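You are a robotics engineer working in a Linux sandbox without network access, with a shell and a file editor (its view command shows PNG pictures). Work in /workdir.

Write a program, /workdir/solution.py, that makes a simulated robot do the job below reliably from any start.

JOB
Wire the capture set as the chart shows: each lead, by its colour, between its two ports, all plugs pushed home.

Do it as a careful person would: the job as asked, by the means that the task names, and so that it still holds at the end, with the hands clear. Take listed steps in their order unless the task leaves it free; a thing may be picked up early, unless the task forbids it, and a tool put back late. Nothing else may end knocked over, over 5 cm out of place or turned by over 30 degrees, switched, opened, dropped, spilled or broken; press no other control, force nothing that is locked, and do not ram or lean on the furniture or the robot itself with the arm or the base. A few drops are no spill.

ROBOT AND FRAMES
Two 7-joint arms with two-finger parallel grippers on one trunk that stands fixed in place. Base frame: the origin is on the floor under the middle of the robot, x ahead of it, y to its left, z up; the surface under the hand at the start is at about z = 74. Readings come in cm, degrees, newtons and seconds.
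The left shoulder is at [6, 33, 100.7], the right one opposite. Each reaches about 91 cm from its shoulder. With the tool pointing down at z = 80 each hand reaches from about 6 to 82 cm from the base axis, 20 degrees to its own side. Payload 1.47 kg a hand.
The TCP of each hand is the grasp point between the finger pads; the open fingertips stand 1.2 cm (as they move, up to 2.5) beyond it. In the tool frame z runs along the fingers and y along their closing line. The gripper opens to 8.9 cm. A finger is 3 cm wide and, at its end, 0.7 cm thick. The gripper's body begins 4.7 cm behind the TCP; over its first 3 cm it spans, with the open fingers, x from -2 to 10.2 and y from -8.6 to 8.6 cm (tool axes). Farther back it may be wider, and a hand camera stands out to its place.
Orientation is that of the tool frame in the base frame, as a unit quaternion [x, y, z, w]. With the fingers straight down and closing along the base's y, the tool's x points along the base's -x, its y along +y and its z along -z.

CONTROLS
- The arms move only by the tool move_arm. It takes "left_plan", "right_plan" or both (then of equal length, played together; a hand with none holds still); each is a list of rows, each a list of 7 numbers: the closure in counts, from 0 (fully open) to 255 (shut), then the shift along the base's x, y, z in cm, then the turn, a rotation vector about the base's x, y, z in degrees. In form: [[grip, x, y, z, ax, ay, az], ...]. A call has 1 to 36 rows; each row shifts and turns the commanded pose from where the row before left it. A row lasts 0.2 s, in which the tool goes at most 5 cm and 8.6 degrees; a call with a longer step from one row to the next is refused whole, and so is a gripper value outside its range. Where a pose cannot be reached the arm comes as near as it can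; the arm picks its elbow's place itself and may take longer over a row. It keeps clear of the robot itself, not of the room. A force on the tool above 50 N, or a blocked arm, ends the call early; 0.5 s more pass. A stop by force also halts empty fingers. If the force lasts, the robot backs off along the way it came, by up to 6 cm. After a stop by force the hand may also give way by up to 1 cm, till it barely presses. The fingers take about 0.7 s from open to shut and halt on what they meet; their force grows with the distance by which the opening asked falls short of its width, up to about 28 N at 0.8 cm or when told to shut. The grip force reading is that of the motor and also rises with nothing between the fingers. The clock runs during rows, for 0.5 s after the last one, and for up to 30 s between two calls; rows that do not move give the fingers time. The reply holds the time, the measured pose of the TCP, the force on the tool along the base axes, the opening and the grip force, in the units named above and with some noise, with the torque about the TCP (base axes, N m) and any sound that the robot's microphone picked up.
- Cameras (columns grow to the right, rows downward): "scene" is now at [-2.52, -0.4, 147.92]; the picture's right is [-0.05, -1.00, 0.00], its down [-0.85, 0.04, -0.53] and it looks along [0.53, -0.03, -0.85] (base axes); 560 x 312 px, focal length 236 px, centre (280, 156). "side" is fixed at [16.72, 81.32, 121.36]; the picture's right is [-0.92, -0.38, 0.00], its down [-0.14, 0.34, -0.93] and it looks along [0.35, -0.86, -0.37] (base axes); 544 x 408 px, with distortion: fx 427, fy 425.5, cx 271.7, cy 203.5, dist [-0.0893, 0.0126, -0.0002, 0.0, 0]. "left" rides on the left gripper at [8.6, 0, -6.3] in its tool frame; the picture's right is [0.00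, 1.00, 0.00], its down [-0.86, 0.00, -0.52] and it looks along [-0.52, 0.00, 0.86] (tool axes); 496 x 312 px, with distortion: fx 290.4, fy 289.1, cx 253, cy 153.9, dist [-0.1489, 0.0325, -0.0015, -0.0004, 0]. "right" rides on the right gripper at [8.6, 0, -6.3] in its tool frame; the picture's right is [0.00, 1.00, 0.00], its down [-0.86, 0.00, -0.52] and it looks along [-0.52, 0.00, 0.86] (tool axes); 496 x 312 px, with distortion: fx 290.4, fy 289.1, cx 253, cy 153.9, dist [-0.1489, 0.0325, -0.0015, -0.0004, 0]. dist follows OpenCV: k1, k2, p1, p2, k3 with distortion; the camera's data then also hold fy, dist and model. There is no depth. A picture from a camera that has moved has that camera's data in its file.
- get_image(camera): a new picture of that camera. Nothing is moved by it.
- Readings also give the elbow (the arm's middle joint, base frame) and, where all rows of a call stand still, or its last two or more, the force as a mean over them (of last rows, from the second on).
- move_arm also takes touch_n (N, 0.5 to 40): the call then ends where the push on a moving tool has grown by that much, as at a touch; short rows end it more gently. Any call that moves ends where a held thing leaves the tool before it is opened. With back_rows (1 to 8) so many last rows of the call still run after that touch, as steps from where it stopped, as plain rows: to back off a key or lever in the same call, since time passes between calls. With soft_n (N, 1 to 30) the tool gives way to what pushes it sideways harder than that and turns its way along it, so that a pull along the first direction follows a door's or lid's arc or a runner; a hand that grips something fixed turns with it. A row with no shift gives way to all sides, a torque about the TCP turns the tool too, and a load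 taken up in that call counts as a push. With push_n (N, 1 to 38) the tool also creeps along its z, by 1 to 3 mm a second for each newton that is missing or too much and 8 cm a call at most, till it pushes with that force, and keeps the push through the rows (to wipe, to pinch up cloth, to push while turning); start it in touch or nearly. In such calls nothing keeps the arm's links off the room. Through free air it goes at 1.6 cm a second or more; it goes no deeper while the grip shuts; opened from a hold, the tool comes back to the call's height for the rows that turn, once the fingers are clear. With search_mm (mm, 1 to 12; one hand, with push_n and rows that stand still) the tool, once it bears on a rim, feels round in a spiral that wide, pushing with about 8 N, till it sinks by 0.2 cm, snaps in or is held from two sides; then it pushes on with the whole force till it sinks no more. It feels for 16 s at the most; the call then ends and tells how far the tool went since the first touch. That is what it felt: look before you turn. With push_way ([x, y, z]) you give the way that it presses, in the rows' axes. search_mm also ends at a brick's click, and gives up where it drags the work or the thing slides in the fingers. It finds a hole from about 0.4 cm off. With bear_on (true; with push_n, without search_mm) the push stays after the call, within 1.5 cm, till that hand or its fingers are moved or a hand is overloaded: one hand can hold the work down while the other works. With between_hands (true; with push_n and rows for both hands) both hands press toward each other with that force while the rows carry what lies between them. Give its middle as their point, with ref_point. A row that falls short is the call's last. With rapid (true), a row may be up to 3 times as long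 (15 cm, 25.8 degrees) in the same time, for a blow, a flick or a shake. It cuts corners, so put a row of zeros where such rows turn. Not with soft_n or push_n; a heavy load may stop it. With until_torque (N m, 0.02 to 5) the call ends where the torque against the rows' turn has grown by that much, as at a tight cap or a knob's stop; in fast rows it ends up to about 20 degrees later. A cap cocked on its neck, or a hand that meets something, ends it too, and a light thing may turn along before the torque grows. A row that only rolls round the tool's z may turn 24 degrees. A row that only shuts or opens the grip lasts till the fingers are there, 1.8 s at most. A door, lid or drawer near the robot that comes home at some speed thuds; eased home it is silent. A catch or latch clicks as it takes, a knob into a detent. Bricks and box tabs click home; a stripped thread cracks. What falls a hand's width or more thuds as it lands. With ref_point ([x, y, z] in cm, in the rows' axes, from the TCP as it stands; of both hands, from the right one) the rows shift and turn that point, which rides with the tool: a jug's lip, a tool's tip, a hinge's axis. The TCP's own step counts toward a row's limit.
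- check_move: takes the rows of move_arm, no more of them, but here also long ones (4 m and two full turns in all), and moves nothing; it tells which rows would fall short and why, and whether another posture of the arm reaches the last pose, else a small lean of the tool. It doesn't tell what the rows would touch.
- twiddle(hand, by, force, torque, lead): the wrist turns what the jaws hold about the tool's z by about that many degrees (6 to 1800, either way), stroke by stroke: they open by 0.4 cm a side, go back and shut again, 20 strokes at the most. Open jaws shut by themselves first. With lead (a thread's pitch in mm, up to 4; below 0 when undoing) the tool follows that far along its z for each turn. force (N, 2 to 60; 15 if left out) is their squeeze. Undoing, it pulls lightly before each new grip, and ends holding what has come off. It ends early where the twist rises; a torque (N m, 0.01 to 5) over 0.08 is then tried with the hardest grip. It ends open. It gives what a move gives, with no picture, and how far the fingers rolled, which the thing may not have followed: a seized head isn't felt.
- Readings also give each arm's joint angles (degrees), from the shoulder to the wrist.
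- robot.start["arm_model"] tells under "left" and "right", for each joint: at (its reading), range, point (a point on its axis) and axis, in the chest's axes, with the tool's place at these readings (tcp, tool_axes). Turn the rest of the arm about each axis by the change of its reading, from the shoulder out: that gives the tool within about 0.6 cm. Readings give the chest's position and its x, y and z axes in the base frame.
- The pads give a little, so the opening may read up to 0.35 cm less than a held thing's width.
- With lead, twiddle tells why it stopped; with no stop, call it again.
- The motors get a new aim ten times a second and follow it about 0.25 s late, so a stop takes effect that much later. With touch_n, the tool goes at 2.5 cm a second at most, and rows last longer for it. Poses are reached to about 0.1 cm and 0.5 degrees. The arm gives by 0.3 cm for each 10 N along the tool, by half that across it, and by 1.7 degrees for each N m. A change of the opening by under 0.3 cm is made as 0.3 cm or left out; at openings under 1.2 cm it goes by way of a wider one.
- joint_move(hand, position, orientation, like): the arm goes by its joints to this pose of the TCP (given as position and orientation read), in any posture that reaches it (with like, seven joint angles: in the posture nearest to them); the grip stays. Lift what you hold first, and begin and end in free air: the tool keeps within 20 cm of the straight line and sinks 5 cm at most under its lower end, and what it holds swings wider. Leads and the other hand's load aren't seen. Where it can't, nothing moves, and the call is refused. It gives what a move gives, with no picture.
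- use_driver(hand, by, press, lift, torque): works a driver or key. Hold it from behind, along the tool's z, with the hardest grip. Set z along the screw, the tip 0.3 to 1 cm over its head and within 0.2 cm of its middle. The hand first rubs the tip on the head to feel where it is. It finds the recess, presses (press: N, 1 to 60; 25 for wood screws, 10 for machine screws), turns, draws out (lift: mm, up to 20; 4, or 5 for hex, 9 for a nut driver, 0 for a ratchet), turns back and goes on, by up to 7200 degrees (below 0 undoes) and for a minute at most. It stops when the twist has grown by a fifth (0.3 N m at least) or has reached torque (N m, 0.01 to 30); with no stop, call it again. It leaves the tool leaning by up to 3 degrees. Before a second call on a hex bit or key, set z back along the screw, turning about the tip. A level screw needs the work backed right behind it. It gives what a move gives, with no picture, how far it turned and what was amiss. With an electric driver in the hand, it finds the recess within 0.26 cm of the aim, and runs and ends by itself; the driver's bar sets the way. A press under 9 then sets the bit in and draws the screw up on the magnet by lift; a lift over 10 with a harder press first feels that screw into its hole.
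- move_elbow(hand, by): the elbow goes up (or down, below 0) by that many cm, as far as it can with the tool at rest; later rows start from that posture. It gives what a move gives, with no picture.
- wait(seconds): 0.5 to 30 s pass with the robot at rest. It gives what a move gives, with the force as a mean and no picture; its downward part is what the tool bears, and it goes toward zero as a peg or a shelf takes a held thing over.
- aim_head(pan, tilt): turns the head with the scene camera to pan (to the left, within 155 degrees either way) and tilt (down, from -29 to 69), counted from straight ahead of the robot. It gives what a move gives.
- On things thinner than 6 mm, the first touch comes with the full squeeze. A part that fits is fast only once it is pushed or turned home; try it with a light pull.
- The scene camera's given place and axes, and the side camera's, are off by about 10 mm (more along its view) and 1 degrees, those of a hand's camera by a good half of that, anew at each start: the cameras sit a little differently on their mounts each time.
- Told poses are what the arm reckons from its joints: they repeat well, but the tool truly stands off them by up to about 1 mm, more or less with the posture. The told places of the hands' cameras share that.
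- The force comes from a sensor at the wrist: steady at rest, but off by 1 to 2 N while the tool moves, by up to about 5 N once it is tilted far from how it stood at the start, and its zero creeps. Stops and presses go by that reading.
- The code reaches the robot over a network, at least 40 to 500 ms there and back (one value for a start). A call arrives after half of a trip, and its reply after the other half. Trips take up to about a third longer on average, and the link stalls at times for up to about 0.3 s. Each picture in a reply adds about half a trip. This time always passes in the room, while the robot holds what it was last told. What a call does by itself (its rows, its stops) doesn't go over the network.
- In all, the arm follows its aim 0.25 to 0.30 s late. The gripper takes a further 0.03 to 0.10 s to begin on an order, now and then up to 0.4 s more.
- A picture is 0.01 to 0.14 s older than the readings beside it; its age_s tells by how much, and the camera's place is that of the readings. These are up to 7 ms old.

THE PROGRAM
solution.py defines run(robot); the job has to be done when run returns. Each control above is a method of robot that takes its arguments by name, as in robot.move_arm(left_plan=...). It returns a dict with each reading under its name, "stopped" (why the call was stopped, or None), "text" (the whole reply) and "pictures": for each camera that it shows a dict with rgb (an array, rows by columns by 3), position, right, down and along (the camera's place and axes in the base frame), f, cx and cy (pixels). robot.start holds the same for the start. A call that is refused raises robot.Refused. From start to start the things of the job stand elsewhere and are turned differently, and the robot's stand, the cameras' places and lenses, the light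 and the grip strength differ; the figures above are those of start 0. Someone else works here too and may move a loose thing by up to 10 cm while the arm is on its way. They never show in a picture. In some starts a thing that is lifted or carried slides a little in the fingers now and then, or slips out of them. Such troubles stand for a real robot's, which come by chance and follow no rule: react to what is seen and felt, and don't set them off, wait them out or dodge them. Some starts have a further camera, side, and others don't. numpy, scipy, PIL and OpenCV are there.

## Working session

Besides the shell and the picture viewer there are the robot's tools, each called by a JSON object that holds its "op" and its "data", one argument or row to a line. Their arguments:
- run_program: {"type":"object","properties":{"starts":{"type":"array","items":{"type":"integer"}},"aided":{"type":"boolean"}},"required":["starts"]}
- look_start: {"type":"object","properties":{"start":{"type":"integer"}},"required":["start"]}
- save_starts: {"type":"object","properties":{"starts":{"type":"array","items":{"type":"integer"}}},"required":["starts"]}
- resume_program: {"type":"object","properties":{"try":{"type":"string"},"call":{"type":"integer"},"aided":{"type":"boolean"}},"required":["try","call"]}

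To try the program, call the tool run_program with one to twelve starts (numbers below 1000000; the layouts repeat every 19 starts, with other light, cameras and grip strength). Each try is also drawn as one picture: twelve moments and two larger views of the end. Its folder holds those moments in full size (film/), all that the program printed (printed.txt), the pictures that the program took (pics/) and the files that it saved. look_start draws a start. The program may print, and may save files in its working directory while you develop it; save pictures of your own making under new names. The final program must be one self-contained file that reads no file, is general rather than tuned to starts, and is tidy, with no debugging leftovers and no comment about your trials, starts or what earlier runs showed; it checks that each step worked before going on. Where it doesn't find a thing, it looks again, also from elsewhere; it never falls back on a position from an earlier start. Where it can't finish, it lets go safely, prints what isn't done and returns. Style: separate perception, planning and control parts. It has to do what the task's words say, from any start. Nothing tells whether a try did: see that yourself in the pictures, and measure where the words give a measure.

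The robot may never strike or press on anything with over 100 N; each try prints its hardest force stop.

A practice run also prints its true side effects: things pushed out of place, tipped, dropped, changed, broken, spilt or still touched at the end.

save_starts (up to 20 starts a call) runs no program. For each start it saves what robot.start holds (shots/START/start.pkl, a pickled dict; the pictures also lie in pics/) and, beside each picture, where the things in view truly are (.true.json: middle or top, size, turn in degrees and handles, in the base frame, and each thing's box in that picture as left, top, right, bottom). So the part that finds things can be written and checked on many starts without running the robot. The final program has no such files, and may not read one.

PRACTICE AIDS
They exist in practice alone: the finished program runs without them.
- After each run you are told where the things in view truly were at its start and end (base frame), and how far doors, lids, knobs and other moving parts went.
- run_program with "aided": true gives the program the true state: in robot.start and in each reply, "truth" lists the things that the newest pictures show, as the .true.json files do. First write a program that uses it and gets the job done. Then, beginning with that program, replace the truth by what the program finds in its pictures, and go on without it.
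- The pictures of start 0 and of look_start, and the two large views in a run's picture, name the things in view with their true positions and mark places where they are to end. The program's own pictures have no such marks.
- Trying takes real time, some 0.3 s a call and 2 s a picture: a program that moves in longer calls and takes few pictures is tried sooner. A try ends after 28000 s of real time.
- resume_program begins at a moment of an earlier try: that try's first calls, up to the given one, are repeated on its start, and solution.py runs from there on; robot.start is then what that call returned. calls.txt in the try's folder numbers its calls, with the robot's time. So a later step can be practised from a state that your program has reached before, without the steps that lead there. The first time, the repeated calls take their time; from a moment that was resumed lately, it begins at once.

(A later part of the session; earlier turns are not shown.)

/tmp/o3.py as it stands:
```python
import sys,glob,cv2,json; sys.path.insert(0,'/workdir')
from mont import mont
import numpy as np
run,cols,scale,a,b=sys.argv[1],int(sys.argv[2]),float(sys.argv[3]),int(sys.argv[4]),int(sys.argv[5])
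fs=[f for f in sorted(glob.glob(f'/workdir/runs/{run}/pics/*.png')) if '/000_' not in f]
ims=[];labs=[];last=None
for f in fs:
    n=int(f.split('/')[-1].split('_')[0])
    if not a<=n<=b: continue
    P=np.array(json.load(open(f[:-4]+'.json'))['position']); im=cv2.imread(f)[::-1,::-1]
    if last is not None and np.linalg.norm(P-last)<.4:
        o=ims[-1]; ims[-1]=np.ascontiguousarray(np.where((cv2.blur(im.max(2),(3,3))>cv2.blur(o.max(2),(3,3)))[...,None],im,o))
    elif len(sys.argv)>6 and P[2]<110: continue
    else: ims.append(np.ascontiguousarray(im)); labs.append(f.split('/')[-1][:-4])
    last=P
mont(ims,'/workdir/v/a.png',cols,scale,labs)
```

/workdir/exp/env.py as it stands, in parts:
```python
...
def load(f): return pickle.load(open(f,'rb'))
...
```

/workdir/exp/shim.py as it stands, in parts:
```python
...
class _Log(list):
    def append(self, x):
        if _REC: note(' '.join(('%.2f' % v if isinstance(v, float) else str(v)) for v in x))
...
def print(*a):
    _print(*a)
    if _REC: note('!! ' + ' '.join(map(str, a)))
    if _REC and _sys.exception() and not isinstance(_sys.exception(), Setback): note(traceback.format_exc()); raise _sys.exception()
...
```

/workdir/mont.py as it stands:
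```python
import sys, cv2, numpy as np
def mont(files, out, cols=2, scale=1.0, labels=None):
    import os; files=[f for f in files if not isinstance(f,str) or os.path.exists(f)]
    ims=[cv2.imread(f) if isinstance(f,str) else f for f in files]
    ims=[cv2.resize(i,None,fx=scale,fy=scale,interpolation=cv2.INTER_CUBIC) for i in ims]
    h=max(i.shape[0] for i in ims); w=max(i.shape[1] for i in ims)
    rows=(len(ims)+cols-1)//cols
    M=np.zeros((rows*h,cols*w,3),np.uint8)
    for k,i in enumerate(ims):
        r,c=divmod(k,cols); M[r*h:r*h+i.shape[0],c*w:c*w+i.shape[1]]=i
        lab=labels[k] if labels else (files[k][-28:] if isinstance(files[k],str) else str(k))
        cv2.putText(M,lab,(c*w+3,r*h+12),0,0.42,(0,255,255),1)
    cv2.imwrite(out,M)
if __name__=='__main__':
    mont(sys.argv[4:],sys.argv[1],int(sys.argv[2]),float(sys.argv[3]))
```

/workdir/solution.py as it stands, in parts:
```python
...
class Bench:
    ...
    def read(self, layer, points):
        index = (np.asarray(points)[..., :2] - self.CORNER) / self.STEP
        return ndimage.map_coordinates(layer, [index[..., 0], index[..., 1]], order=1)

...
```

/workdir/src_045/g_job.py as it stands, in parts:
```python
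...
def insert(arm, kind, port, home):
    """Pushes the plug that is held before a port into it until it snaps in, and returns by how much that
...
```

View /workdir/v/a.png

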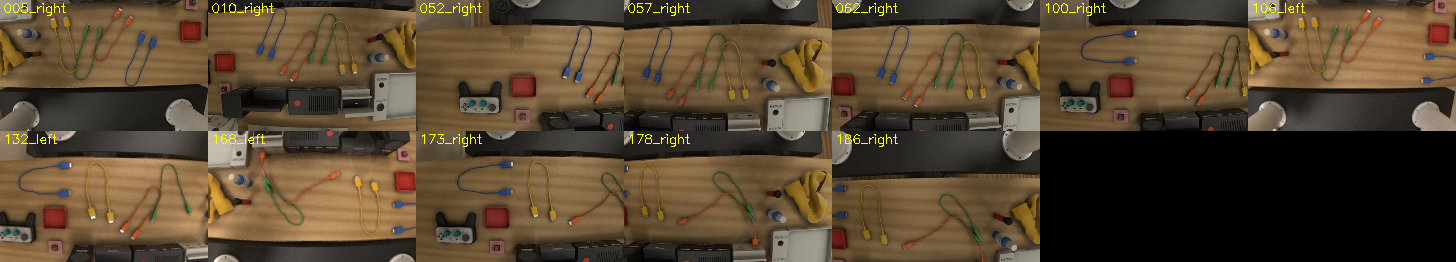

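```bash
cd /workdir && python3 /tmp/o3.py 046_start304008 5 0.6 125 640 high
```

```text
(no output)
```

View /workdir/v/a.png

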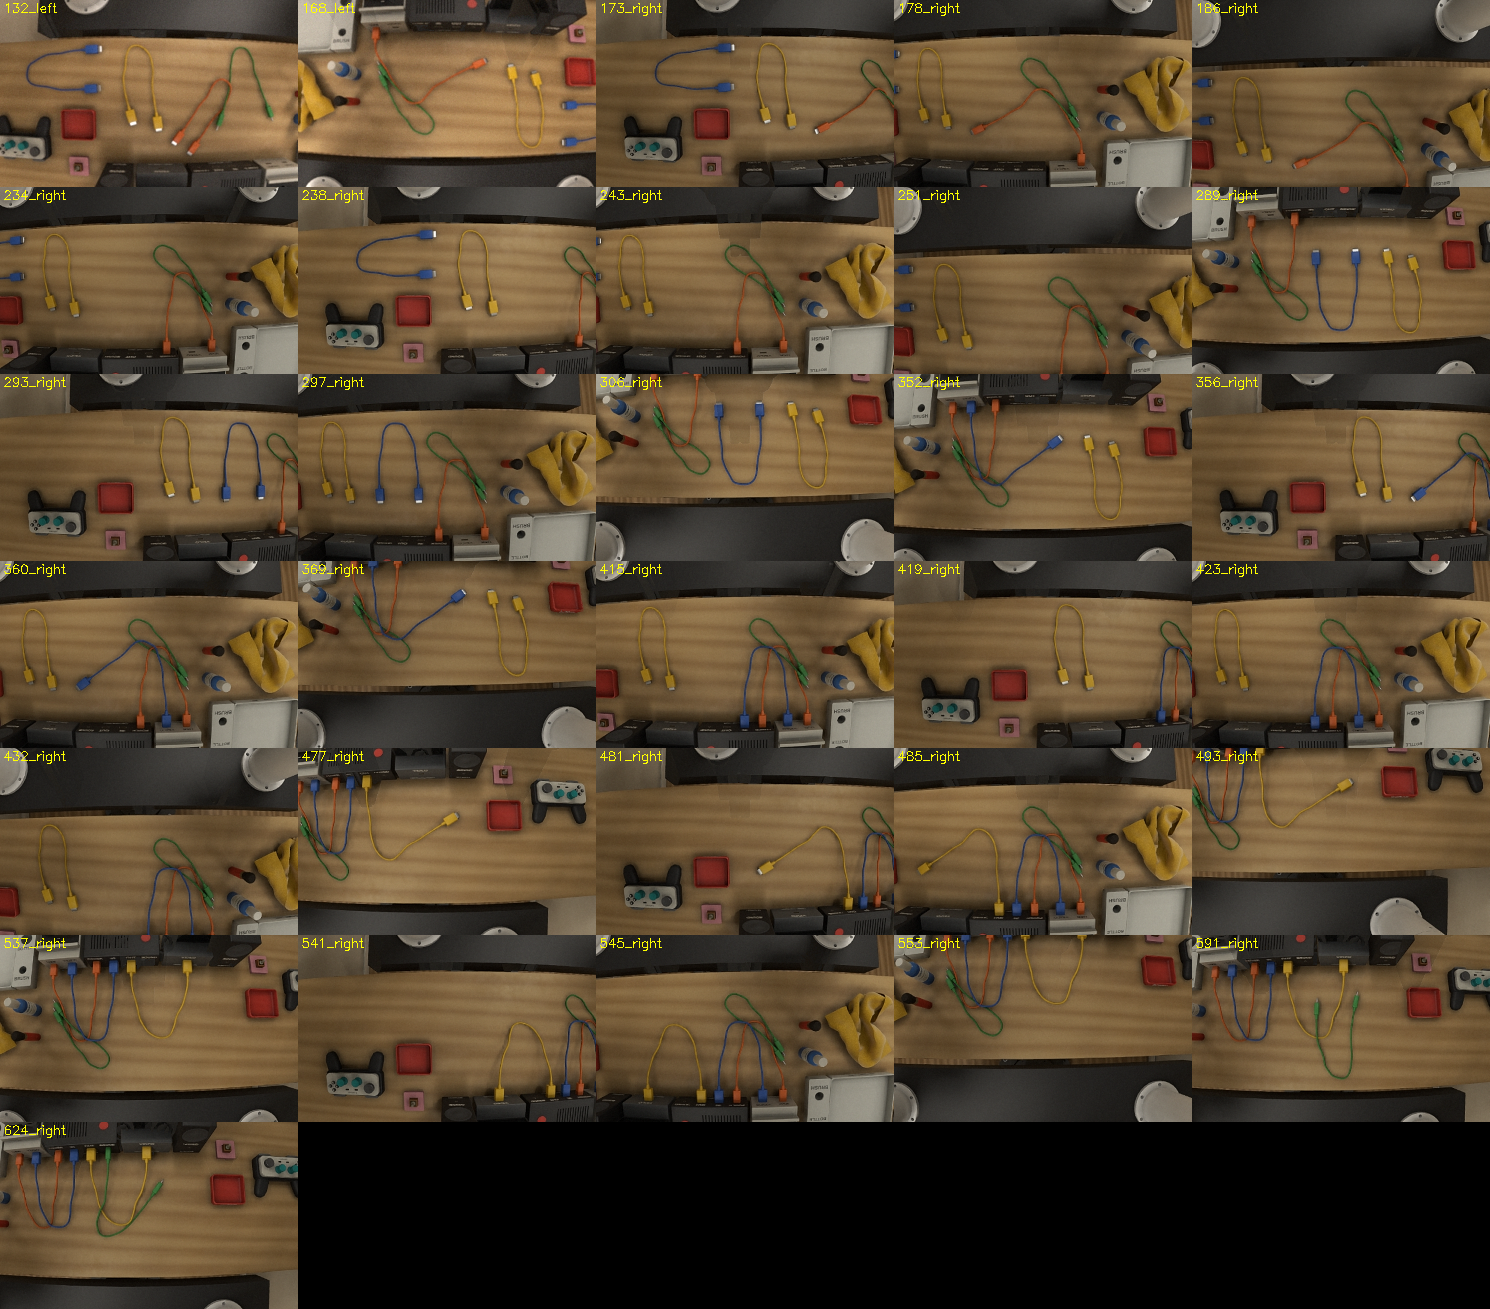

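```bash
cd /workdir && python3 /tmp/o3.py 046_start304005 5 0.6 40 640 high && cp v/a.png v/b.png && python3 /tmp/o3.py 046_start304012 5 0.6 40 640 high
```

```text
(no output)
```

View /workdir/v/b.png

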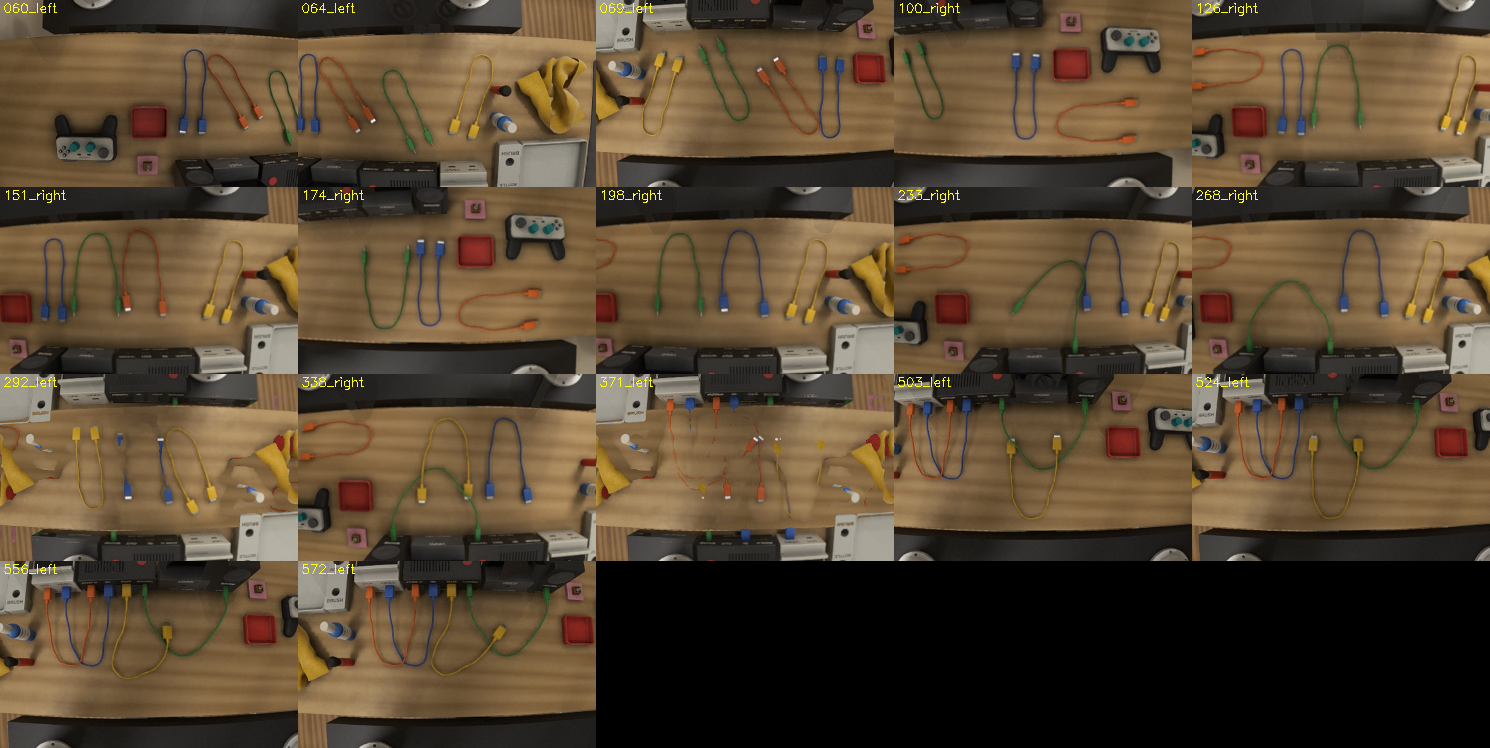

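View /workdir/v/a.png

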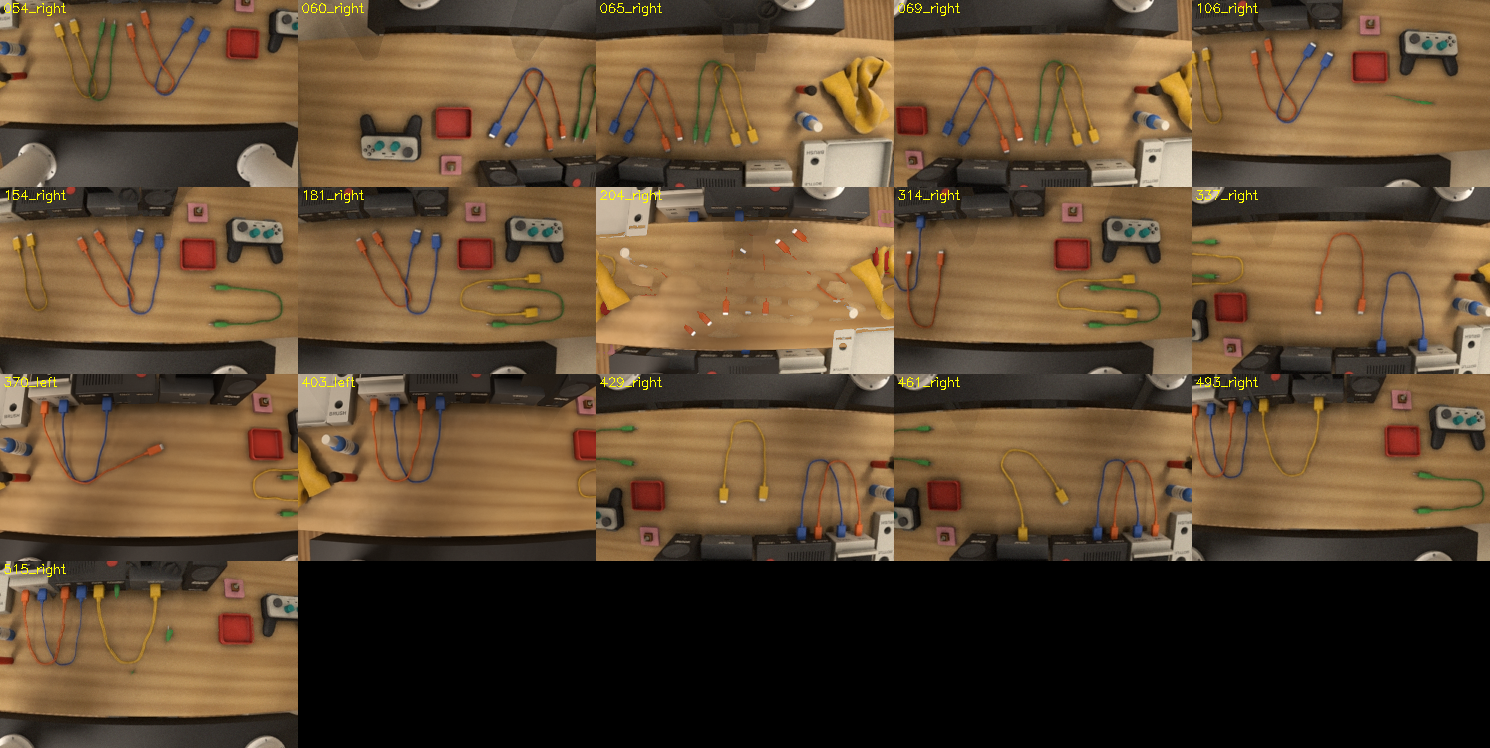

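{"op": "run_program", "data": {
  "starts": [570001,570003,570006,570009,570013,570015,570017,777777,123456,888123,41234,95018]
}}

```text
start 570001: the program ran to its end; ended at 877 s after 516 calls; force stops 0; side effects: none; picture: runs/047_start570001/film.png
truly, at the start (base frame, cm): orange lead middle [34.4, -4.0, 74.3]; orange plug middle [44.0, 2.4, 74.5], turned -69.0 degrees; orange plug middle [45.7, -2.1, 74.5], turned -69.0 degrees; blue lead middle [34.0, -16.3, 74.3]; blue plug middle [43.0, -9.0, 74.6], turned -63.0 degrees; blue plug middle [45.2, -13.3, 74.6], turned -63.0 degrees; yellow lead middle [35.5, 29.7, 74.3]; yellow plug middle [46.8, 27.3, 74.6], turned -114.0 degrees; yellow plug middle [44.8, 22.9, 74.6], turned -114.0 degrees; green lead middle [35.5, 7.8, 74.3]; green plug middle [46.0, 13.0, 74.6], turned -75.0 degrees; green plug middle [47.2, 8.4, 74.6], turned -75.0 degrees; small spray bottle middle [44.0, 34.5, 79.3], turned -90.0 degrees; lens brush middle [37.0, 34.0, 78.4], turned -90.0 degrees; worn stick module middle [56.0, -25.0, 76.0], turned -90.0 degrees; pink parts holder middle [56.0, -25.0, 74.5], turned -90.0 degrees
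truly, at the end (base frame, cm): orange lead middle [43.0, 23.0, 75.7]; orange plug middle [53.9, 28.4, 77.2], turned -90.0 degrees; orange plug middle [53.9, 17.5, 77.2], turned -90.0 degrees; blue lead middle [42.9, 18.6, 75.8]; blue plug middle [53.9, 23.6, 77.2], turned -90.0 degrees; blue plug middle [53.9, 13.3, 77.2], turned -90.0 degrees; yellow lead middle [43.1, 2.3, 75.6]; yellow plug middle [53.9, 9.1, 77.2], turned -90.0 degrees; yellow plug middle [53.9, -4.3, 77.2], turned -90.0 degrees; green lead middle [43.8, -4.6, 75.8]; green plug middle [54.2, 4.9, 77.2], turned -90.0 degrees; green plug middle [54.2, -14.5, 77.2], turned -90.0 degrees
Done: all plugs were seen home in their ports.

start 570003: the program ran to its end; ended at 1020 s after 487 calls; force stops 0; side effects: none; picture: runs/047_start570003/film.png
truly, at the start (base frame, cm): orange lead middle [33.2, -6.6, 74.3]; orange plug middle [42.2, 0.6, 74.5], turned -63.0 degrees; orange plug middle [44.3, -3.7, 74.5], turned -63.0 degrees; blue lead middle [34.9, -17.7, 74.3]; blue plug middle [46.2, -15.0, 74.6], turned -89.0 degrees; blue plug middle [46.3, -19.8, 74.6], turned -89.0 degrees; yellow lead middle [32.0, 24.1, 74.3]; yellow plug middle [43.1, 20.7, 74.6], turned -119.0 degrees; yellow plug middle [40.7, 16.5, 74.6], turned -119.0 degrees; green lead middle [28.3, 8.2, 74.3]; green plug middle [40.0, 9.4, 74.6], turned -96.0 degrees; green plug middle [39.5, 4.6, 74.6], turned -96.0 degrees; small spray bottle middle [39.0, 29.5, 79.3], turned -90.0 degrees; lens brush middle [32.0, 29.0, 78.4], turned -90.0 degrees; caddy middle [54.5, 42.2, 75.4], turned -90.0 degrees; worn stick module middle [51.0, -30.0, 76.0], turned -90.0 degrees
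truly, at the end (base frame, cm): orange lead middle [38.0, 18.0, 75.7]; orange plug middle [49.0, 23.4, 77.2], turned -90.0 degrees; orange plug middle [48.9, 12.5, 77.2], turned -90.0 degrees; blue lead middle [37.9, 13.5, 75.9]; blue plug middle [48.9, 18.6, 77.2], turned -90.0 degrees; blue plug middle [48.9, 8.3, 77.2], turned -90.0 degrees; yellow lead middle [38.1, -2.6, 75.6]; yellow plug middle [48.9, 4.1, 77.2], turned -90.0 degrees; yellow plug middle [48.9, -9.3, 77.2], turned -90.0 degrees; green lead middle [38.8, -9.9, 75.9]; green plug middle [49.2, -0.1, 77.2], turned -90.0 degrees; green plug middle [49.2, -19.5, 77.2], turned -90.0 degrees
Done: all plugs were seen home in their ports.

start 570006: the program ran to its end; ended at 1146 s after 553 calls; force stops 0; side effects: none; picture: runs/047_start570006/film.png
truly, at the start (base frame, cm): orange lead middle [32.7, -8.9, 74.5]; orange plug middle [43.7, -4.6, 74.5], turned -82.0 degrees; orange plug middle [43.9, -9.3, 74.5], turned -82.0 degrees; blue lead middle [36.0, -15.9, 74.4]; blue plug middle [47.0, -18.3, 74.6], turned -114.0 degrees; blue plug middle [45.4, -22.9, 74.6], turned -117.0 degrees; yellow lead middle [36.0, 14.0, 74.3]; yellow plug middle [47.5, 12.7, 74.6], turned -109.0 degrees; yellow plug middle [45.9, 8.1, 74.6], turned -109.0 degrees; green lead middle [38.1, 0.1, 74.3]; green plug middle [49.3, 3.9, 74.6], turned -83.0 degrees; green plug middle [49.9, -0.9, 74.6], turned -83.0 degrees; small spray bottle middle [44.0, 24.5, 79.3], turned -90.0 degrees; lens brush middle [37.0, 24.0, 78.4], turned -90.0 degrees; red scrap tray middle [45.0, -34.5, 75.0], turned -90.0 degrees; duster middle [36.4, 39.3, 76.1], its own corners [[28.3, 44.2, 74.3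], [35.1, 38.7, 74.1], [32.3, 34.5, 76.2], [44.2, 50.3, 74.1]], 28% lying open
truly, at the end (base frame, cm): orange lead middle [43.0, 13.0, 75.7]; orange plug middle [53.9, 18.4, 77.2], turned -90.0 degrees; orange plug middle [53.9, 7.5, 77.2], turned -90.0 degrees; blue lead middle [42.9, 8.6, 75.8]; blue plug middle [53.9, 13.6, 77.3], turned -89.0 degrees; blue plug middle [53.9, 3.3, 77.2], turned -90.0 degrees; yellow lead middle [43.1, -7.6, 75.6]; yellow plug middle [53.9, -0.9, 77.2], turned -90.0 degrees; yellow plug middle [53.9, -14.3, 77.2], turned -90.0 degrees; green lead middle [43.9, -14.8, 75.6]; green plug middle [54.2, -5.1, 77.2], turned -90.0 degrees; green plug middle [54.2, -24.5, 77.2], turned -90.0 degrees
Done: all plugs were seen home in their ports.

start 570009: the program ran to its end; ended at 939 s after 491 calls; force stops 0; side effects: none; picture: runs/047_start570009/film.png
truly, at the start (base frame, cm): orange lead middle [41.1, 7.9, 74.3]; orange plug middle [52.4, 5.2, 74.5], turned -112.0 degrees; orange plug middle [50.2, 1.0, 74.5], turned -118.0 degrees; blue lead middle [38.4, -1.8, 74.3]; blue plug middle [49.5, -5.0, 74.6], turned -118.0 degrees; blue plug middle [47.3, -9.2, 74.6], turned -118.0 degrees; yellow lead middle [38.7, 24.8, 74.3]; yellow plug middle [49.8, 28.2, 74.6], turned -85.0 degrees; yellow plug middle [50.2, 23.4, 74.6], turned -85.0 degrees; green lead middle [36.7, 14.9, 74.4]; green plug middle [48.1, 18.8, 74.6], turned -81.0 degrees; green plug middle [48.2, 14.1, 74.6], turned -82.0 degrees; lens brush middle [37.0, 34.0, 78.4], turned -90.0 degrees; small spray bottle middle [44.0, 34.5, 79.3], turned -90.0 degrees; red scrap tray middle [45.0, -24.5, 75.0], turned -90.0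 degrees; worn stick module middle [56.0, -25.0, 76.0], turned -90.0 degrees
truly, at the end (base frame, cm): orange lead middle [43.0, 23.1, 75.7]; orange plug middle [53.9, 28.4, 77.2], turned -90.0 degrees; orange plug middle [53.9, 17.5, 77.2], turned -90.0 degrees; blue lead middle [42.9, 18.7, 75.8]; blue plug middle [53.9, 23.6, 77.2], turned -90.0 degrees; blue plug middle [53.9, 13.3, 77.2], turned -90.0 degrees; yellow lead middle [43.1, 2.4, 75.6]; yellow plug middle [53.9, 9.1, 77.2], turned -90.0 degrees; yellow plug middle [53.9, -4.3, 77.2], turned -90.0 degrees; green lead middle [43.8, -4.8, 75.6]; green plug middle [54.2, 4.9, 77.2], turned -90.0 degrees; green plug middle [54.2, -14.5, 77.2], turned -90.0 degrees
Done: all plugs were seen home in their ports.

start 570013: the program ran to its end; ended at 981 s after 518 calls; force stops 0; side effects: none; picture: runs/047_start570013/film.png
truly, at the start (base frame, cm): orange lead middle [33.6, -2.8, 74.4]; orange plug middle [44.3, -7.3, 74.5], turned -126.0 degrees; orange plug middle [41.4, -11.2, 74.6], turned -125.0 degrees; blue lead middle [40.9, -9.5, 74.3]; blue plug middle [51.8, -13.1, 74.6], turned -120.0 degrees; blue plug middle [49.4, -17.3, 74.6], turned -120.0 degrees; yellow lead middle [34.5, 21.3, 74.3]; yellow plug middle [45.6, 18.0, 74.6], turned -120.0 degrees; yellow plug middle [43.3, 13.9, 74.6], turned -120.0 degrees; green lead middle [41.2, 12.6, 74.4]; green plug middle [52.6, 10.4, 74.6], turned -111.0 degrees; green plug middle [50.9, 5.9, 74.6], turned -111.0 degrees; small spray bottle middle [44.0, 24.5, 79.3], turned -90.0 degrees; lens brush middle [37.0, 24.0, 78.4], turned -90.0 degrees; red scrap tray middle [45.0, -34.5, 75.0], turned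 -90.0 degrees; worn stick module middle [56.0, -35.0, 76.0], turned -90.0 degrees
truly, at the end (base frame, cm): orange lead middle [43.0, 13.1, 75.7]; orange plug middle [53.9, 18.4, 77.2], turned -90.0 degrees; orange plug middle [53.9, 7.5, 77.2], turned -90.0 degrees; blue lead middle [42.9, 8.6, 75.7]; blue plug middle [53.9, 13.6, 77.2], turned -90.0 degrees; blue plug middle [53.9, 3.3, 77.2], turned -90.0 degrees; yellow lead middle [43.1, -7.6, 75.7]; yellow plug middle [53.9, -0.9, 77.2], turned -90.0 degrees; yellow plug middle [54.0, -14.3, 77.2], turned -90.0 degrees; green lead middle [43.8, -14.6, 75.6]; green plug middle [54.2, -5.1, 77.2], turned -90.0 degrees; green plug middle [54.2, -24.5, 77.2], turned -90.0 degrees
Done: all plugs were seen home in their ports.

start 570015: the program ran to its end; ended at 983 s after 497 calls; force stops 0; side effects: none; picture: runs/047_start570015/film.png
truly, at the start (base frame, cm): orange lead middle [36.5, -2.6, 74.4]; orange plug middle [46.6, 2.9, 74.5], turned -75.0 degrees; orange plug middle [48.0, -1.8, 74.6], turned -74.0 degrees; blue lead middle [38.4, -7.4, 74.3]; blue plug middle [48.7, -12.6, 74.6], turned -129.0 degrees; blue plug middle [45.7, -16.3, 74.6], turned -129.0 degrees; yellow lead middle [36.3, 15.3, 74.3]; yellow plug middle [45.1, 22.8, 74.6], turned -62.0 degrees; yellow plug middle [47.3, 18.6, 74.6], turned -62.0 degrees; green lead middle [41.2, 5.4, 74.7]; green plug middle [52.5, 7.2, 74.6], turned -88.0 degrees; green plug middle [52.6, 2.4, 74.6], turned -88.0 degrees; small spray bottle middle [44.0, 34.5, 79.3], turned -90.0 degrees; lens brush middle [37.0, 34.0, 78.4], turned -90.0 degrees; duster middle [36.4, 49.3, 76.1], its own corners [[28.3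, 54.2, 74.3], [35.2, 48.6, 74.1], [32.3, 44.5, 76.2], [44.2, 60.3, 74.1]], 28% lying open; caddy middle [59.5, 47.2, 75.4], turned -90.0 degrees
truly, at the end (base frame, cm): orange lead middle [43.0, 23.1, 75.6]; orange plug middle [53.9, 28.4, 77.2], turned -90.0 degrees; orange plug middle [53.9, 17.5, 77.2], turned -90.0 degrees; blue lead middle [42.9, 18.6, 75.6]; blue plug middle [53.9, 23.6, 77.2], turned -90.0 degrees; blue plug middle [53.9, 13.3, 77.1], turned -90.0 degrees; yellow lead middle [43.1, 2.5, 75.6]; yellow plug middle [53.9, 9.1, 77.2], turned -90.0 degrees; yellow plug middle [53.9, -4.3, 77.2], turned -90.0 degrees; green lead middle [43.9, -4.4, 76.3]; green plug middle [54.2, 4.9, 77.2], turned -90.0 degrees; green plug middle [54.2, -14.5, 77.2], turned -90.0 degrees
Done: all plugs were seen home in their ports.

start 570017: the program ran to its end; ended at 924 s after 490 calls; force stops 0; side effects: none; picture: runs/047_start570017/film.png
truly, at the start (base frame, cm): orange lead middle [36.4, -3.9, 74.3]; orange plug middle [47.9, -5.2, 74.5], turned -108.0 degrees; orange plug middle [46.4, -9.7, 74.5], turned -108.0 degrees; blue lead middle [35.4, -21.1, 74.3]; blue plug middle [46.1, -16.5, 74.6], turned -79.0 degrees; blue plug middle [47.0, -21.2, 74.6], turned -79.0 degrees; yellow lead middle [40.7, 11.8, 74.3]; yellow plug middle [50.4, 18.1, 74.6], turned -69.0 degrees; yellow plug middle [52.1, 13.6, 74.6], turned -69.0 degrees; green lead middle [46.3, -1.3, 74.3]; green plug middle [57.7, 0.0, 74.6], turned -88.0 degrees; green plug middle [57.8, -4.8, 74.6], turned -88.0 degrees; lens brush middle [42.0, 24.0, 78.4], turned -90.0 degrees; small spray bottle middle [49.0, 24.5, 79.3], turned -90.0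 degrees; red scrap tray middle [50.0, -34.5, 75.0], turned -90.0 degrees; duster middle [41.4, 39.3, 76.1], its own corners [[33.3, 44.2, 74.3], [40.1, 38.7, 74.1], [37.3, 34.5, 76.2], [49.2, 50.3, 74.1]], 28% lying open
truly, at the end (base frame, cm): orange lead middle [48.0, 13.1, 75.7]; orange plug middle [58.9, 18.4, 77.2], turned -90.0 degrees; orange plug middle [58.9, 7.5, 77.2], turned -91.0 degrees; blue lead middle [47.9, 8.6, 75.7]; blue plug middle [58.9, 13.6, 77.2], turned -90.0 degrees; blue plug middle [58.9, 3.3, 77.2], turned -90.0 degrees; yellow lead middle [48.1, -7.6, 75.7]; yellow plug middle [58.9, -0.9, 77.2], turned -90.0 degrees; yellow plug middle [59.0, -14.3, 77.2], turned -90.0 degrees; green lead middle [48.9, -14.4, 75.6]; green plug middle [59.2, -5.1, 77.2], turned -90.0 degrees; green plug middle [59.2, -24.5, 77.2], turned -90.0 degrees
Done: all plugs were seen home in their ports.

start 777777: the program ran to its end; ended at 1021 s after 527 calls; force stops 0; side effects: none; picture: runs/047_start777777/film.png
truly, at the start (base frame, cm): orange lead middle [34.1, -1.6, 74.4]; orange plug middle [43.0, 4.1, 74.5], turned -77.0 degrees; orange plug middle [46.2, 0.6, 74.5], turned -74.0 degrees; blue lead middle [33.5, -6.9, 74.4]; blue plug middle [44.7, -10.2, 74.6], turned -122.0 degrees; blue plug middle [42.2, -14.4, 74.6], turned -117.0 degrees; yellow lead middle [33.3, 17.3, 74.3]; yellow plug middle [43.7, 22.7, 74.6], turned -71.0 degrees; yellow plug middle [44.5, 18.5, 74.6], turned -74.0 degrees; green lead middle [32.6, 11.7, 74.4]; green plug middle [44.2, 11.2, 74.6], turned -102.0 degrees; green plug middle [43.7, 8.3, 74.6], turned -97.0 degrees; small spray bottle middle [39.0, 34.5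, 79.3], turned -90.0 degrees; lens brush middle [32.0, 34.0, 78.4], turned -90.0 degrees; caddy middle [54.5, 47.2, 75.4], turned -90.0 degrees; worn stick module middle [51.0, -25.0, 76.0], turned -90.0 degrees
truly, at the end (base frame, cm): orange lead middle [38.0, 23.2, 75.6]; orange plug middle [48.9, 28.4, 77.2], turned -90.0 degrees; orange plug middle [48.9, 17.5, 77.2], turned -90.0 degrees; blue lead middle [37.9, 18.6, 75.8]; blue plug middle [48.9, 23.6, 77.2], turned -90.0 degrees; blue plug middle [48.9, 13.3, 77.2], turned -90.0 degrees; yellow lead middle [38.1, 2.4, 75.7]; yellow plug middle [48.9, 9.1, 77.2], turned -90.0 degrees; yellow plug middle [48.9, -4.3, 77.2], turned -90.0 degrees; green lead middle [38.9, -4.9, 75.7]; green plug middle [49.2, 4.9, 77.2], turned -90.0 degrees; green plug middle [49.2, -14.5, 77.2], turned -90.0 degrees
Setback: the left hand did not get where it was sent: out of reach.
Done: all plugs were seen home in their ports.

start 123456: the program ran to its end; ended at 1181 s after 632 calls; force stops 0; side effects: none; picture: runs/047_start123456/film.png
truly, at the start (base frame, cm): orange lead middle [33.6, -2.8, 74.4]; orange plug middle [44.3, -7.3, 74.5], turned -126.0 degrees; orange plug middle [41.4, -11.2, 74.6], turned -125.0 degrees; blue lead middle [40.9, -9.5, 74.3]; blue plug middle [51.8, -13.1, 74.6], turned -120.0 degrees; blue plug middle [49.4, -17.3, 74.6], turned -120.0 degrees; yellow lead middle [34.5, 21.3, 74.3]; yellow plug middle [45.6, 18.0, 74.6], turned -120.0 degrees; yellow plug middle [43.3, 13.9, 74.6], turned -120.0 degrees; green lead middle [41.2, 12.6, 74.4]; green plug middle [52.6, 10.4, 74.6], turned -111.0 degrees; green plug middle [50.9, 5.9, 74.6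], turned -111.0 degrees; worn stick module middle [56.0, -35.0, 76.0], turned -90.0 degrees; pink parts holder middle [56.0, -35.0, 74.5], turned -90.0 degrees; direction disc middle [51.6, -45.2, 77.7], turned -90.0 degrees; red scrap tray middle [45.0, -34.5, 75.0], turned -90.0 degrees
truly, at the end (base frame, cm): orange lead middle [43.0, 13.1, 75.8]; orange plug middle [53.9, 18.4, 77.2], turned -90.0 degrees; orange plug middle [53.9, 7.5, 77.2], turned -90.0 degrees; blue lead middle [42.9, 8.6, 75.6]; blue plug middle [53.9, 13.6, 77.2], turned -90.0 degrees; blue plug middle [53.9, 3.3, 77.2], turned -90.0 degrees; yellow lead middle [43.1, -7.6, 75.7]; yellow plug middle [53.9, -0.9, 77.2], turned -90.0 degrees; yellow plug middle [53.9, -14.3, 77.2], turned -90.0 degrees; green lead middle [43.8, -14.7, 75.5]; green plug middle [54.2, -5.1, 77.2], turned -89.0 degrees; green plug middle [54.2, -24.5, 77.2], turned -90.0 degrees
Setback: the plug does not go into its port.
Done: all plugs were seen home in their ports.

start 888123: the program ran to its end; ended at 947 s after 518 calls; force stops 0; side effects: none; picture: runs/047_start888123/film.png
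truly, at the start (base frame, cm): orange lead middle [32.7, -8.9, 74.5]; orange plug middle [43.7, -4.6, 74.5], turned -82.0 degrees; orange plug middle [43.9, -9.3, 74.5], turned -82.0 degrees; blue lead middle [36.0, -15.9, 74.4]; blue plug middle [47.0, -18.3, 74.6], turned -114.0 degrees; blue plug middle [45.4, -22.9, 74.6], turned -117.0 degrees; yellow lead middle [36.0, 14.0, 74.3]; yellow plug middle [47.5, 12.7, 74.6], turned -109.0 degrees; yellow plug middle [45.9, 8.1, 74.6], turned -109.0 degrees; green lead middle [38.1, 0.1, 74.3]; green plug middle [49.3, 3.9, 74.6], turned -83.0 degrees; green plug middle [49.9, -0.9, 74.6], turned -83.0 degrees; small spray bottle middle [44.0, 24.5, 79.3], turned -90.0 degrees; lens brush middle [37.0, 24.0, 78.4], turned -90.0 degrees; red scrap tray middle [45.0, -34.5, 75.0], turned -90.0 degrees; caddy middle [59.5, 37.2, 75.4], turned -90.0 degrees
truly, at the end (base frame, cm): orange lead middle [43.0, 12.8, 75.6]; orange plug middle [53.9, 18.4, 77.2], turned -90.0 degrees; orange plug middle [53.9, 7.5, 77.2], turned -90.0 degrees; blue lead middle [42.9, 8.7, 75.8]; blue plug middle [53.9, 13.6, 77.2], turned -90.0 degrees; blue plug middle [53.9, 3.3, 77.2], turned -90.0 degrees; yellow lead middle [43.1, -7.4, 75.6]; yellow plug middle [53.9, -0.9, 77.2], turned -90.0 degrees; yellow plug middle [53.9, -14.3, 77.2], turned -90.0 degrees; green lead middle [43.9, -14.8, 75.6]; green plug middle [54.2, -5.1, 77.2], turned -90.0 degrees; green plug middle [54.2, -24.5, 77.2], turned -90.0 degrees
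Done: all plugs were seen home in their ports.

start 41234: the program ran to its end; ended at 930 s after 514 calls; force stops 0; side effects: none; picture: runs/047_start41234/film.png
truly, at the start (base frame, cm): orange lead middle [32.5, 10.8, 74.3]; orange plug middle [43.5, 7.4, 74.5], turned -119.0 degrees; orange plug middle [41.2, 3.2, 74.5], turned -119.0 degrees; blue lead middle [36.3, -2.5, 74.3]; blue plug middle [47.1, 1.6, 74.6], turned -82.0 degrees; blue plug middle [47.8, -3.2, 74.6], turned -82.0 degrees; yellow lead middle [24.2, 26.0, 74.3]; yellow plug middle [35.8, 26.6, 74.6], turned -99.0 degrees; yellow plug middle [35.0, 21.9, 74.6], turned -99.0 degrees; green lead middle [35.7, 18.4, 74.6]; green plug middle [47.0, 21.3, 74.6], turned -87.0 degrees; green plug middle [47.2, 16.6, 74.6], turned -87.0 degrees; wiring chart middle [75.4, 16.2, 92.8], turned -91.0 degrees; small spray bottle middle [39.0, 39.5, 79.3], turned -90.0 degrees; worn stick module middle [51.0, -20.0, 76.0], turned -90.0 degrees; lens brush middle [32.0, 39.0, 78.4], turned -90.0 degrees
truly, at the end (base frame, cm): orange lead middle [38.0, 27.9, 75.6]; orange plug middle [48.9, 33.4, 77.2], turned -89.0 degrees; orange plug middle [48.9, 22.5, 77.2], turned -90.0 degrees; blue lead middle [37.9, 23.7, 75.9]; blue plug middle [48.9, 28.6, 77.2], turned -90.0 degrees; blue plug middle [48.9, 18.3, 77.3], turned -90.0 degrees; yellow lead middle [38.7, 9.6, 75.9]; yellow plug middle [48.9, 14.1, 77.2], turned -90.0 degrees; yellow plug middle [48.9, 0.7, 77.2], turned -90.0 degrees; green lead middle [38.8, 0.2, 75.8]; green plug middle [49.2, 9.9, 77.2], turned -90.0 degrees; green plug middle [49.2, -9.5, 77.2], turned -90.0 degrees
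Done: all plugs were seen home in their ports.

start 95018: the program ran to its end; ended at 1073 s after 570 calls; force stops 0; side effects: none; picture: runs/047_start95018/film.png
truly, at the start (base frame, cm): orange lead middle [45.1, 8.8, 74.8]; orange plug middle [55.8, 5.0, 74.5], turned -122.0 degrees; orange plug middle [53.3, 0.9, 74.5], turned -122.0 degrees; blue lead middle [34.8, -4.4, 74.3]; blue plug middle [46.4, -4.8, 74.6], turned -104.0 degrees; blue plug middle [45.2, -9.5, 74.6], turned -104.0 degrees; yellow lead middle [40.2, 16.0, 74.4]; yellow plug middle [48.9, 23.7, 74.6], turned -62.0 degrees; yellow plug middle [51.2, 19.5, 74.6], turned -62.0 degrees; green lead middle [39.2, 12.2, 74.4]; green plug middle [50.7, 13.4, 74.6], turned -95.0 degrees; green plug middle [50.8, 10.0, 74.6], turned -90.0 degrees; small spray bottle middle [49.0, 34.5, 79.3], turned -90.0 degrees; lens brush middle [42.0, 34.0, 78.4], turned -90.0 degrees; duster middle [41.4, 49.3, 76.1], its own corners [[33.3, 54.2, 74.3], [40.2, 48.6, 74.1], [37.3, 44.5, 76.2], [49.2, 60.3, 74.1]], 28% lying open; red scrap tray middle [50.0, -24.5, 75.0], turned -90.0 degrees
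truly, at the end (base frame, cm): orange lead middle [48.0, 23.1, 76.2]; orange plug middle [58.9, 28.4, 77.2], turned -90.0 degrees; orange plug middle [58.9, 17.5, 77.2], turned -90.0 degrees; blue lead middle [47.9, 18.6, 75.6]; blue plug middle [58.9, 23.6, 77.2], turned -90.0 degrees; blue plug middle [58.9, 13.3, 77.2], turned -90.0 degrees; yellow lead middle [48.1, 2.2, 75.9]; yellow plug middle [58.9, 9.0, 77.2], turned -88.0 degrees; yellow plug middle [58.9, -4.3, 77.2], turned -90.0 degrees; green lead middle [48.9, -4.5, 75.9]; green plug middle [59.2, 4.9, 77.2], turned -90.0 degrees; green plug middle [59.2, -14.5, 77.2], turned -61.0 degrees
Done: all plugs were seen home in their ports.
```

```bash
cd /workdir && cat > /tmp/o5.py <<'E'
import sys,glob,cv2,json; sys.path.insert(0,'/workdir')
from mont import mont
import numpy as np
# survey pictures only (open/shut pairs merged only when adjacent in time)
run,cols,scale=sys.argv[1],int(sys.argv[2]),float(sys.argv[3])
fs=sorted((f for f in glob.glob(f'/workdir/runs/{run}/pics/*.png') if '/000_' not in f),key=lambda f:int(f.split('/')[-1].split('_')[0]))
ims=[];labs=[];last=None;ln=-9
for f in fs:
    n=int(f.split('/')[-1].split('_')[0]); P=np.array(json.load(open(f[:-4]+'.json'))['position'])
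    if P[2]<110 or n<55: continue
    im=cv2.imread(f)[::-1,::-1]
    if last is not None and np.linalg.norm(P-last)<.4 and n-ln<4:
        o=ims[-1]; ims[-1]=np.ascontiguousarray(np.where((cv2.blur(im.max(2),(3,3))>cv2.blur(o.max(2),(3,3)))[...,None],im,o))
    else: ims.append(np.ascontiguousarray(im)); labs.append(f.split('/')[-1][:-4])
    last=P; ln=n
mont(ims,sys.argv[4],cols,scale,labs)
E
python3 /tmp/o5.py 047_start123456 5 0.55 v/a.png; python3 /tmp/o5.py 047_start777777 5 0.55 v/b.png
python3 - <<'E'
import sys,glob,cv2,numpy as np; sys.path.insert(0,'/workdir')
from mont import mont
fs=sorted(glob.glob('/workdir/runs/047_start95018/pics/*.png'),key=lambda f:int(f.split('/')[-1].split('_')[0]))[-8:]
mont([np.ascontiguousarray(cv2.imread(f)[::-1,::-1]) for f in fs],'/workdir/v/c.png',4,0.7,[f.split('/')[-1] for f in fs])
E
```

```text
(no output)
```

View /workdir/v/a.png

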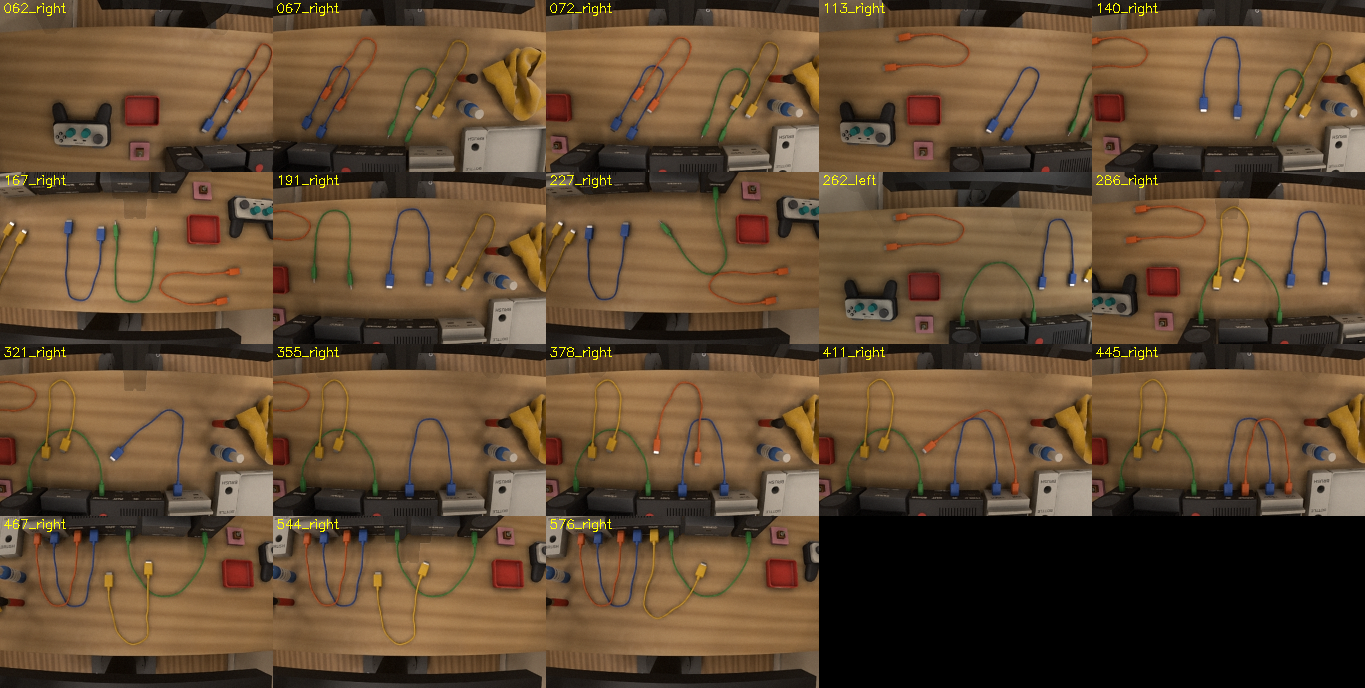

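View /workdir/v/b.png

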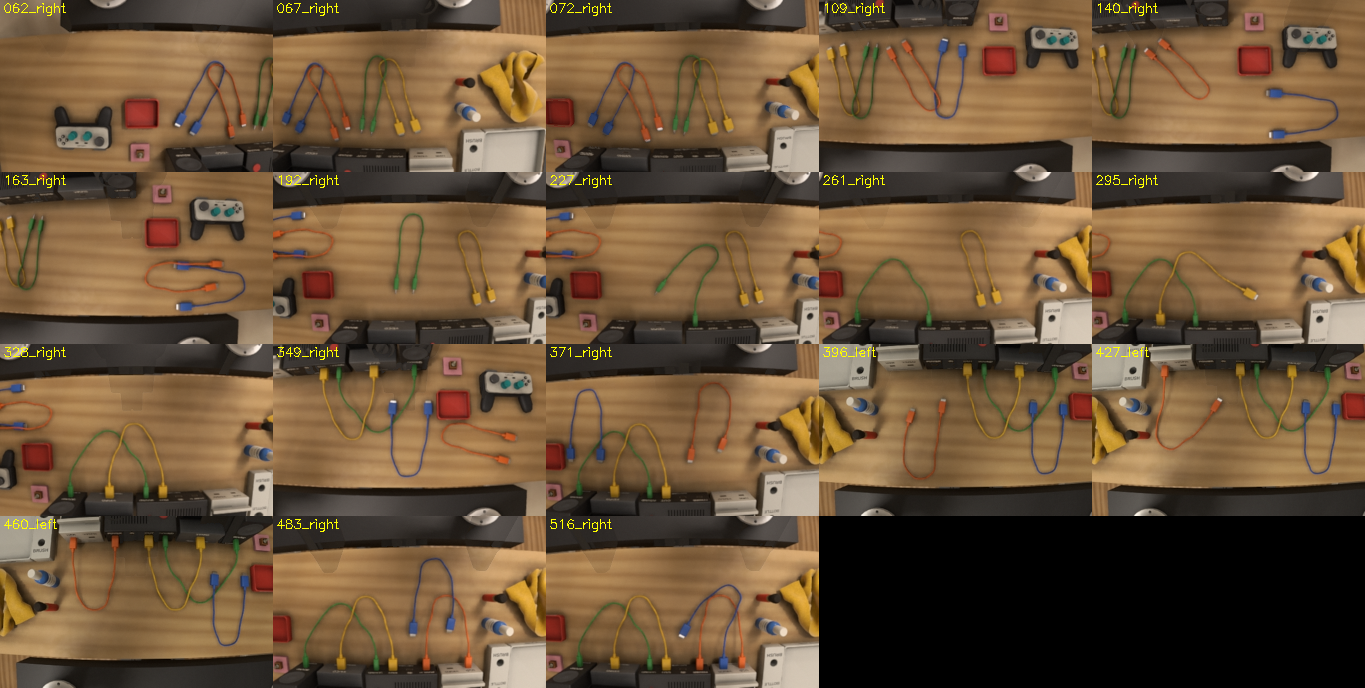

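View /workdir/v/c.png

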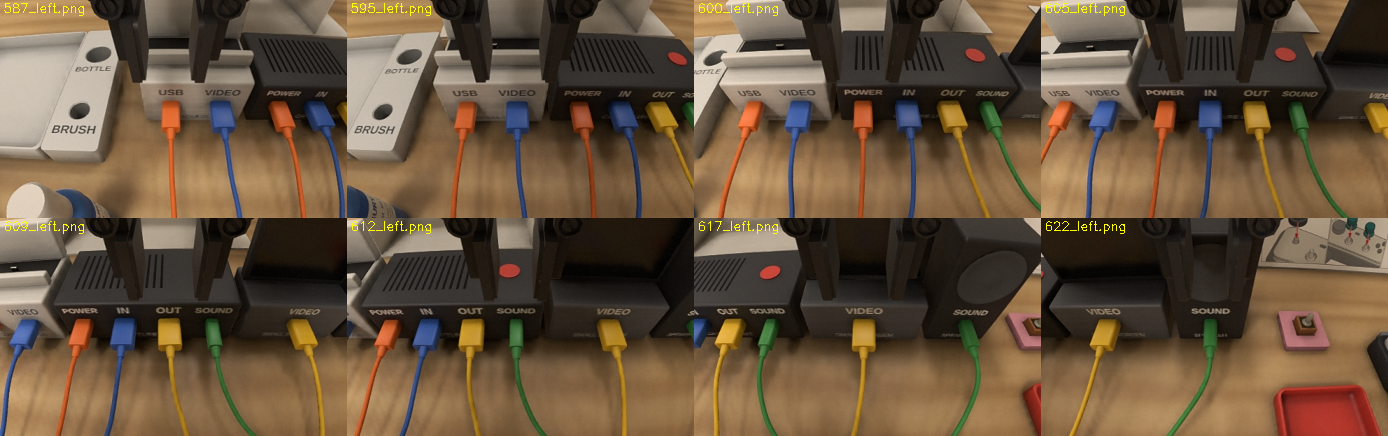

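```bash
cd /workdir && md5sum solution.py solution_046.py && python3 -c "import ast;ast.parse(open('solution.py').read());print('parses')" && wc -l solution.py && grep -nE "open\(|pickle|DEBUG|truth|imwrite|imread" solution.py
```

```text
ebdf5966acd2abd1aa5404756324f704  solution.py
ebdf5966acd2abd1aa5404756324f704  solution_046.py
parses
2153 solution.py
```

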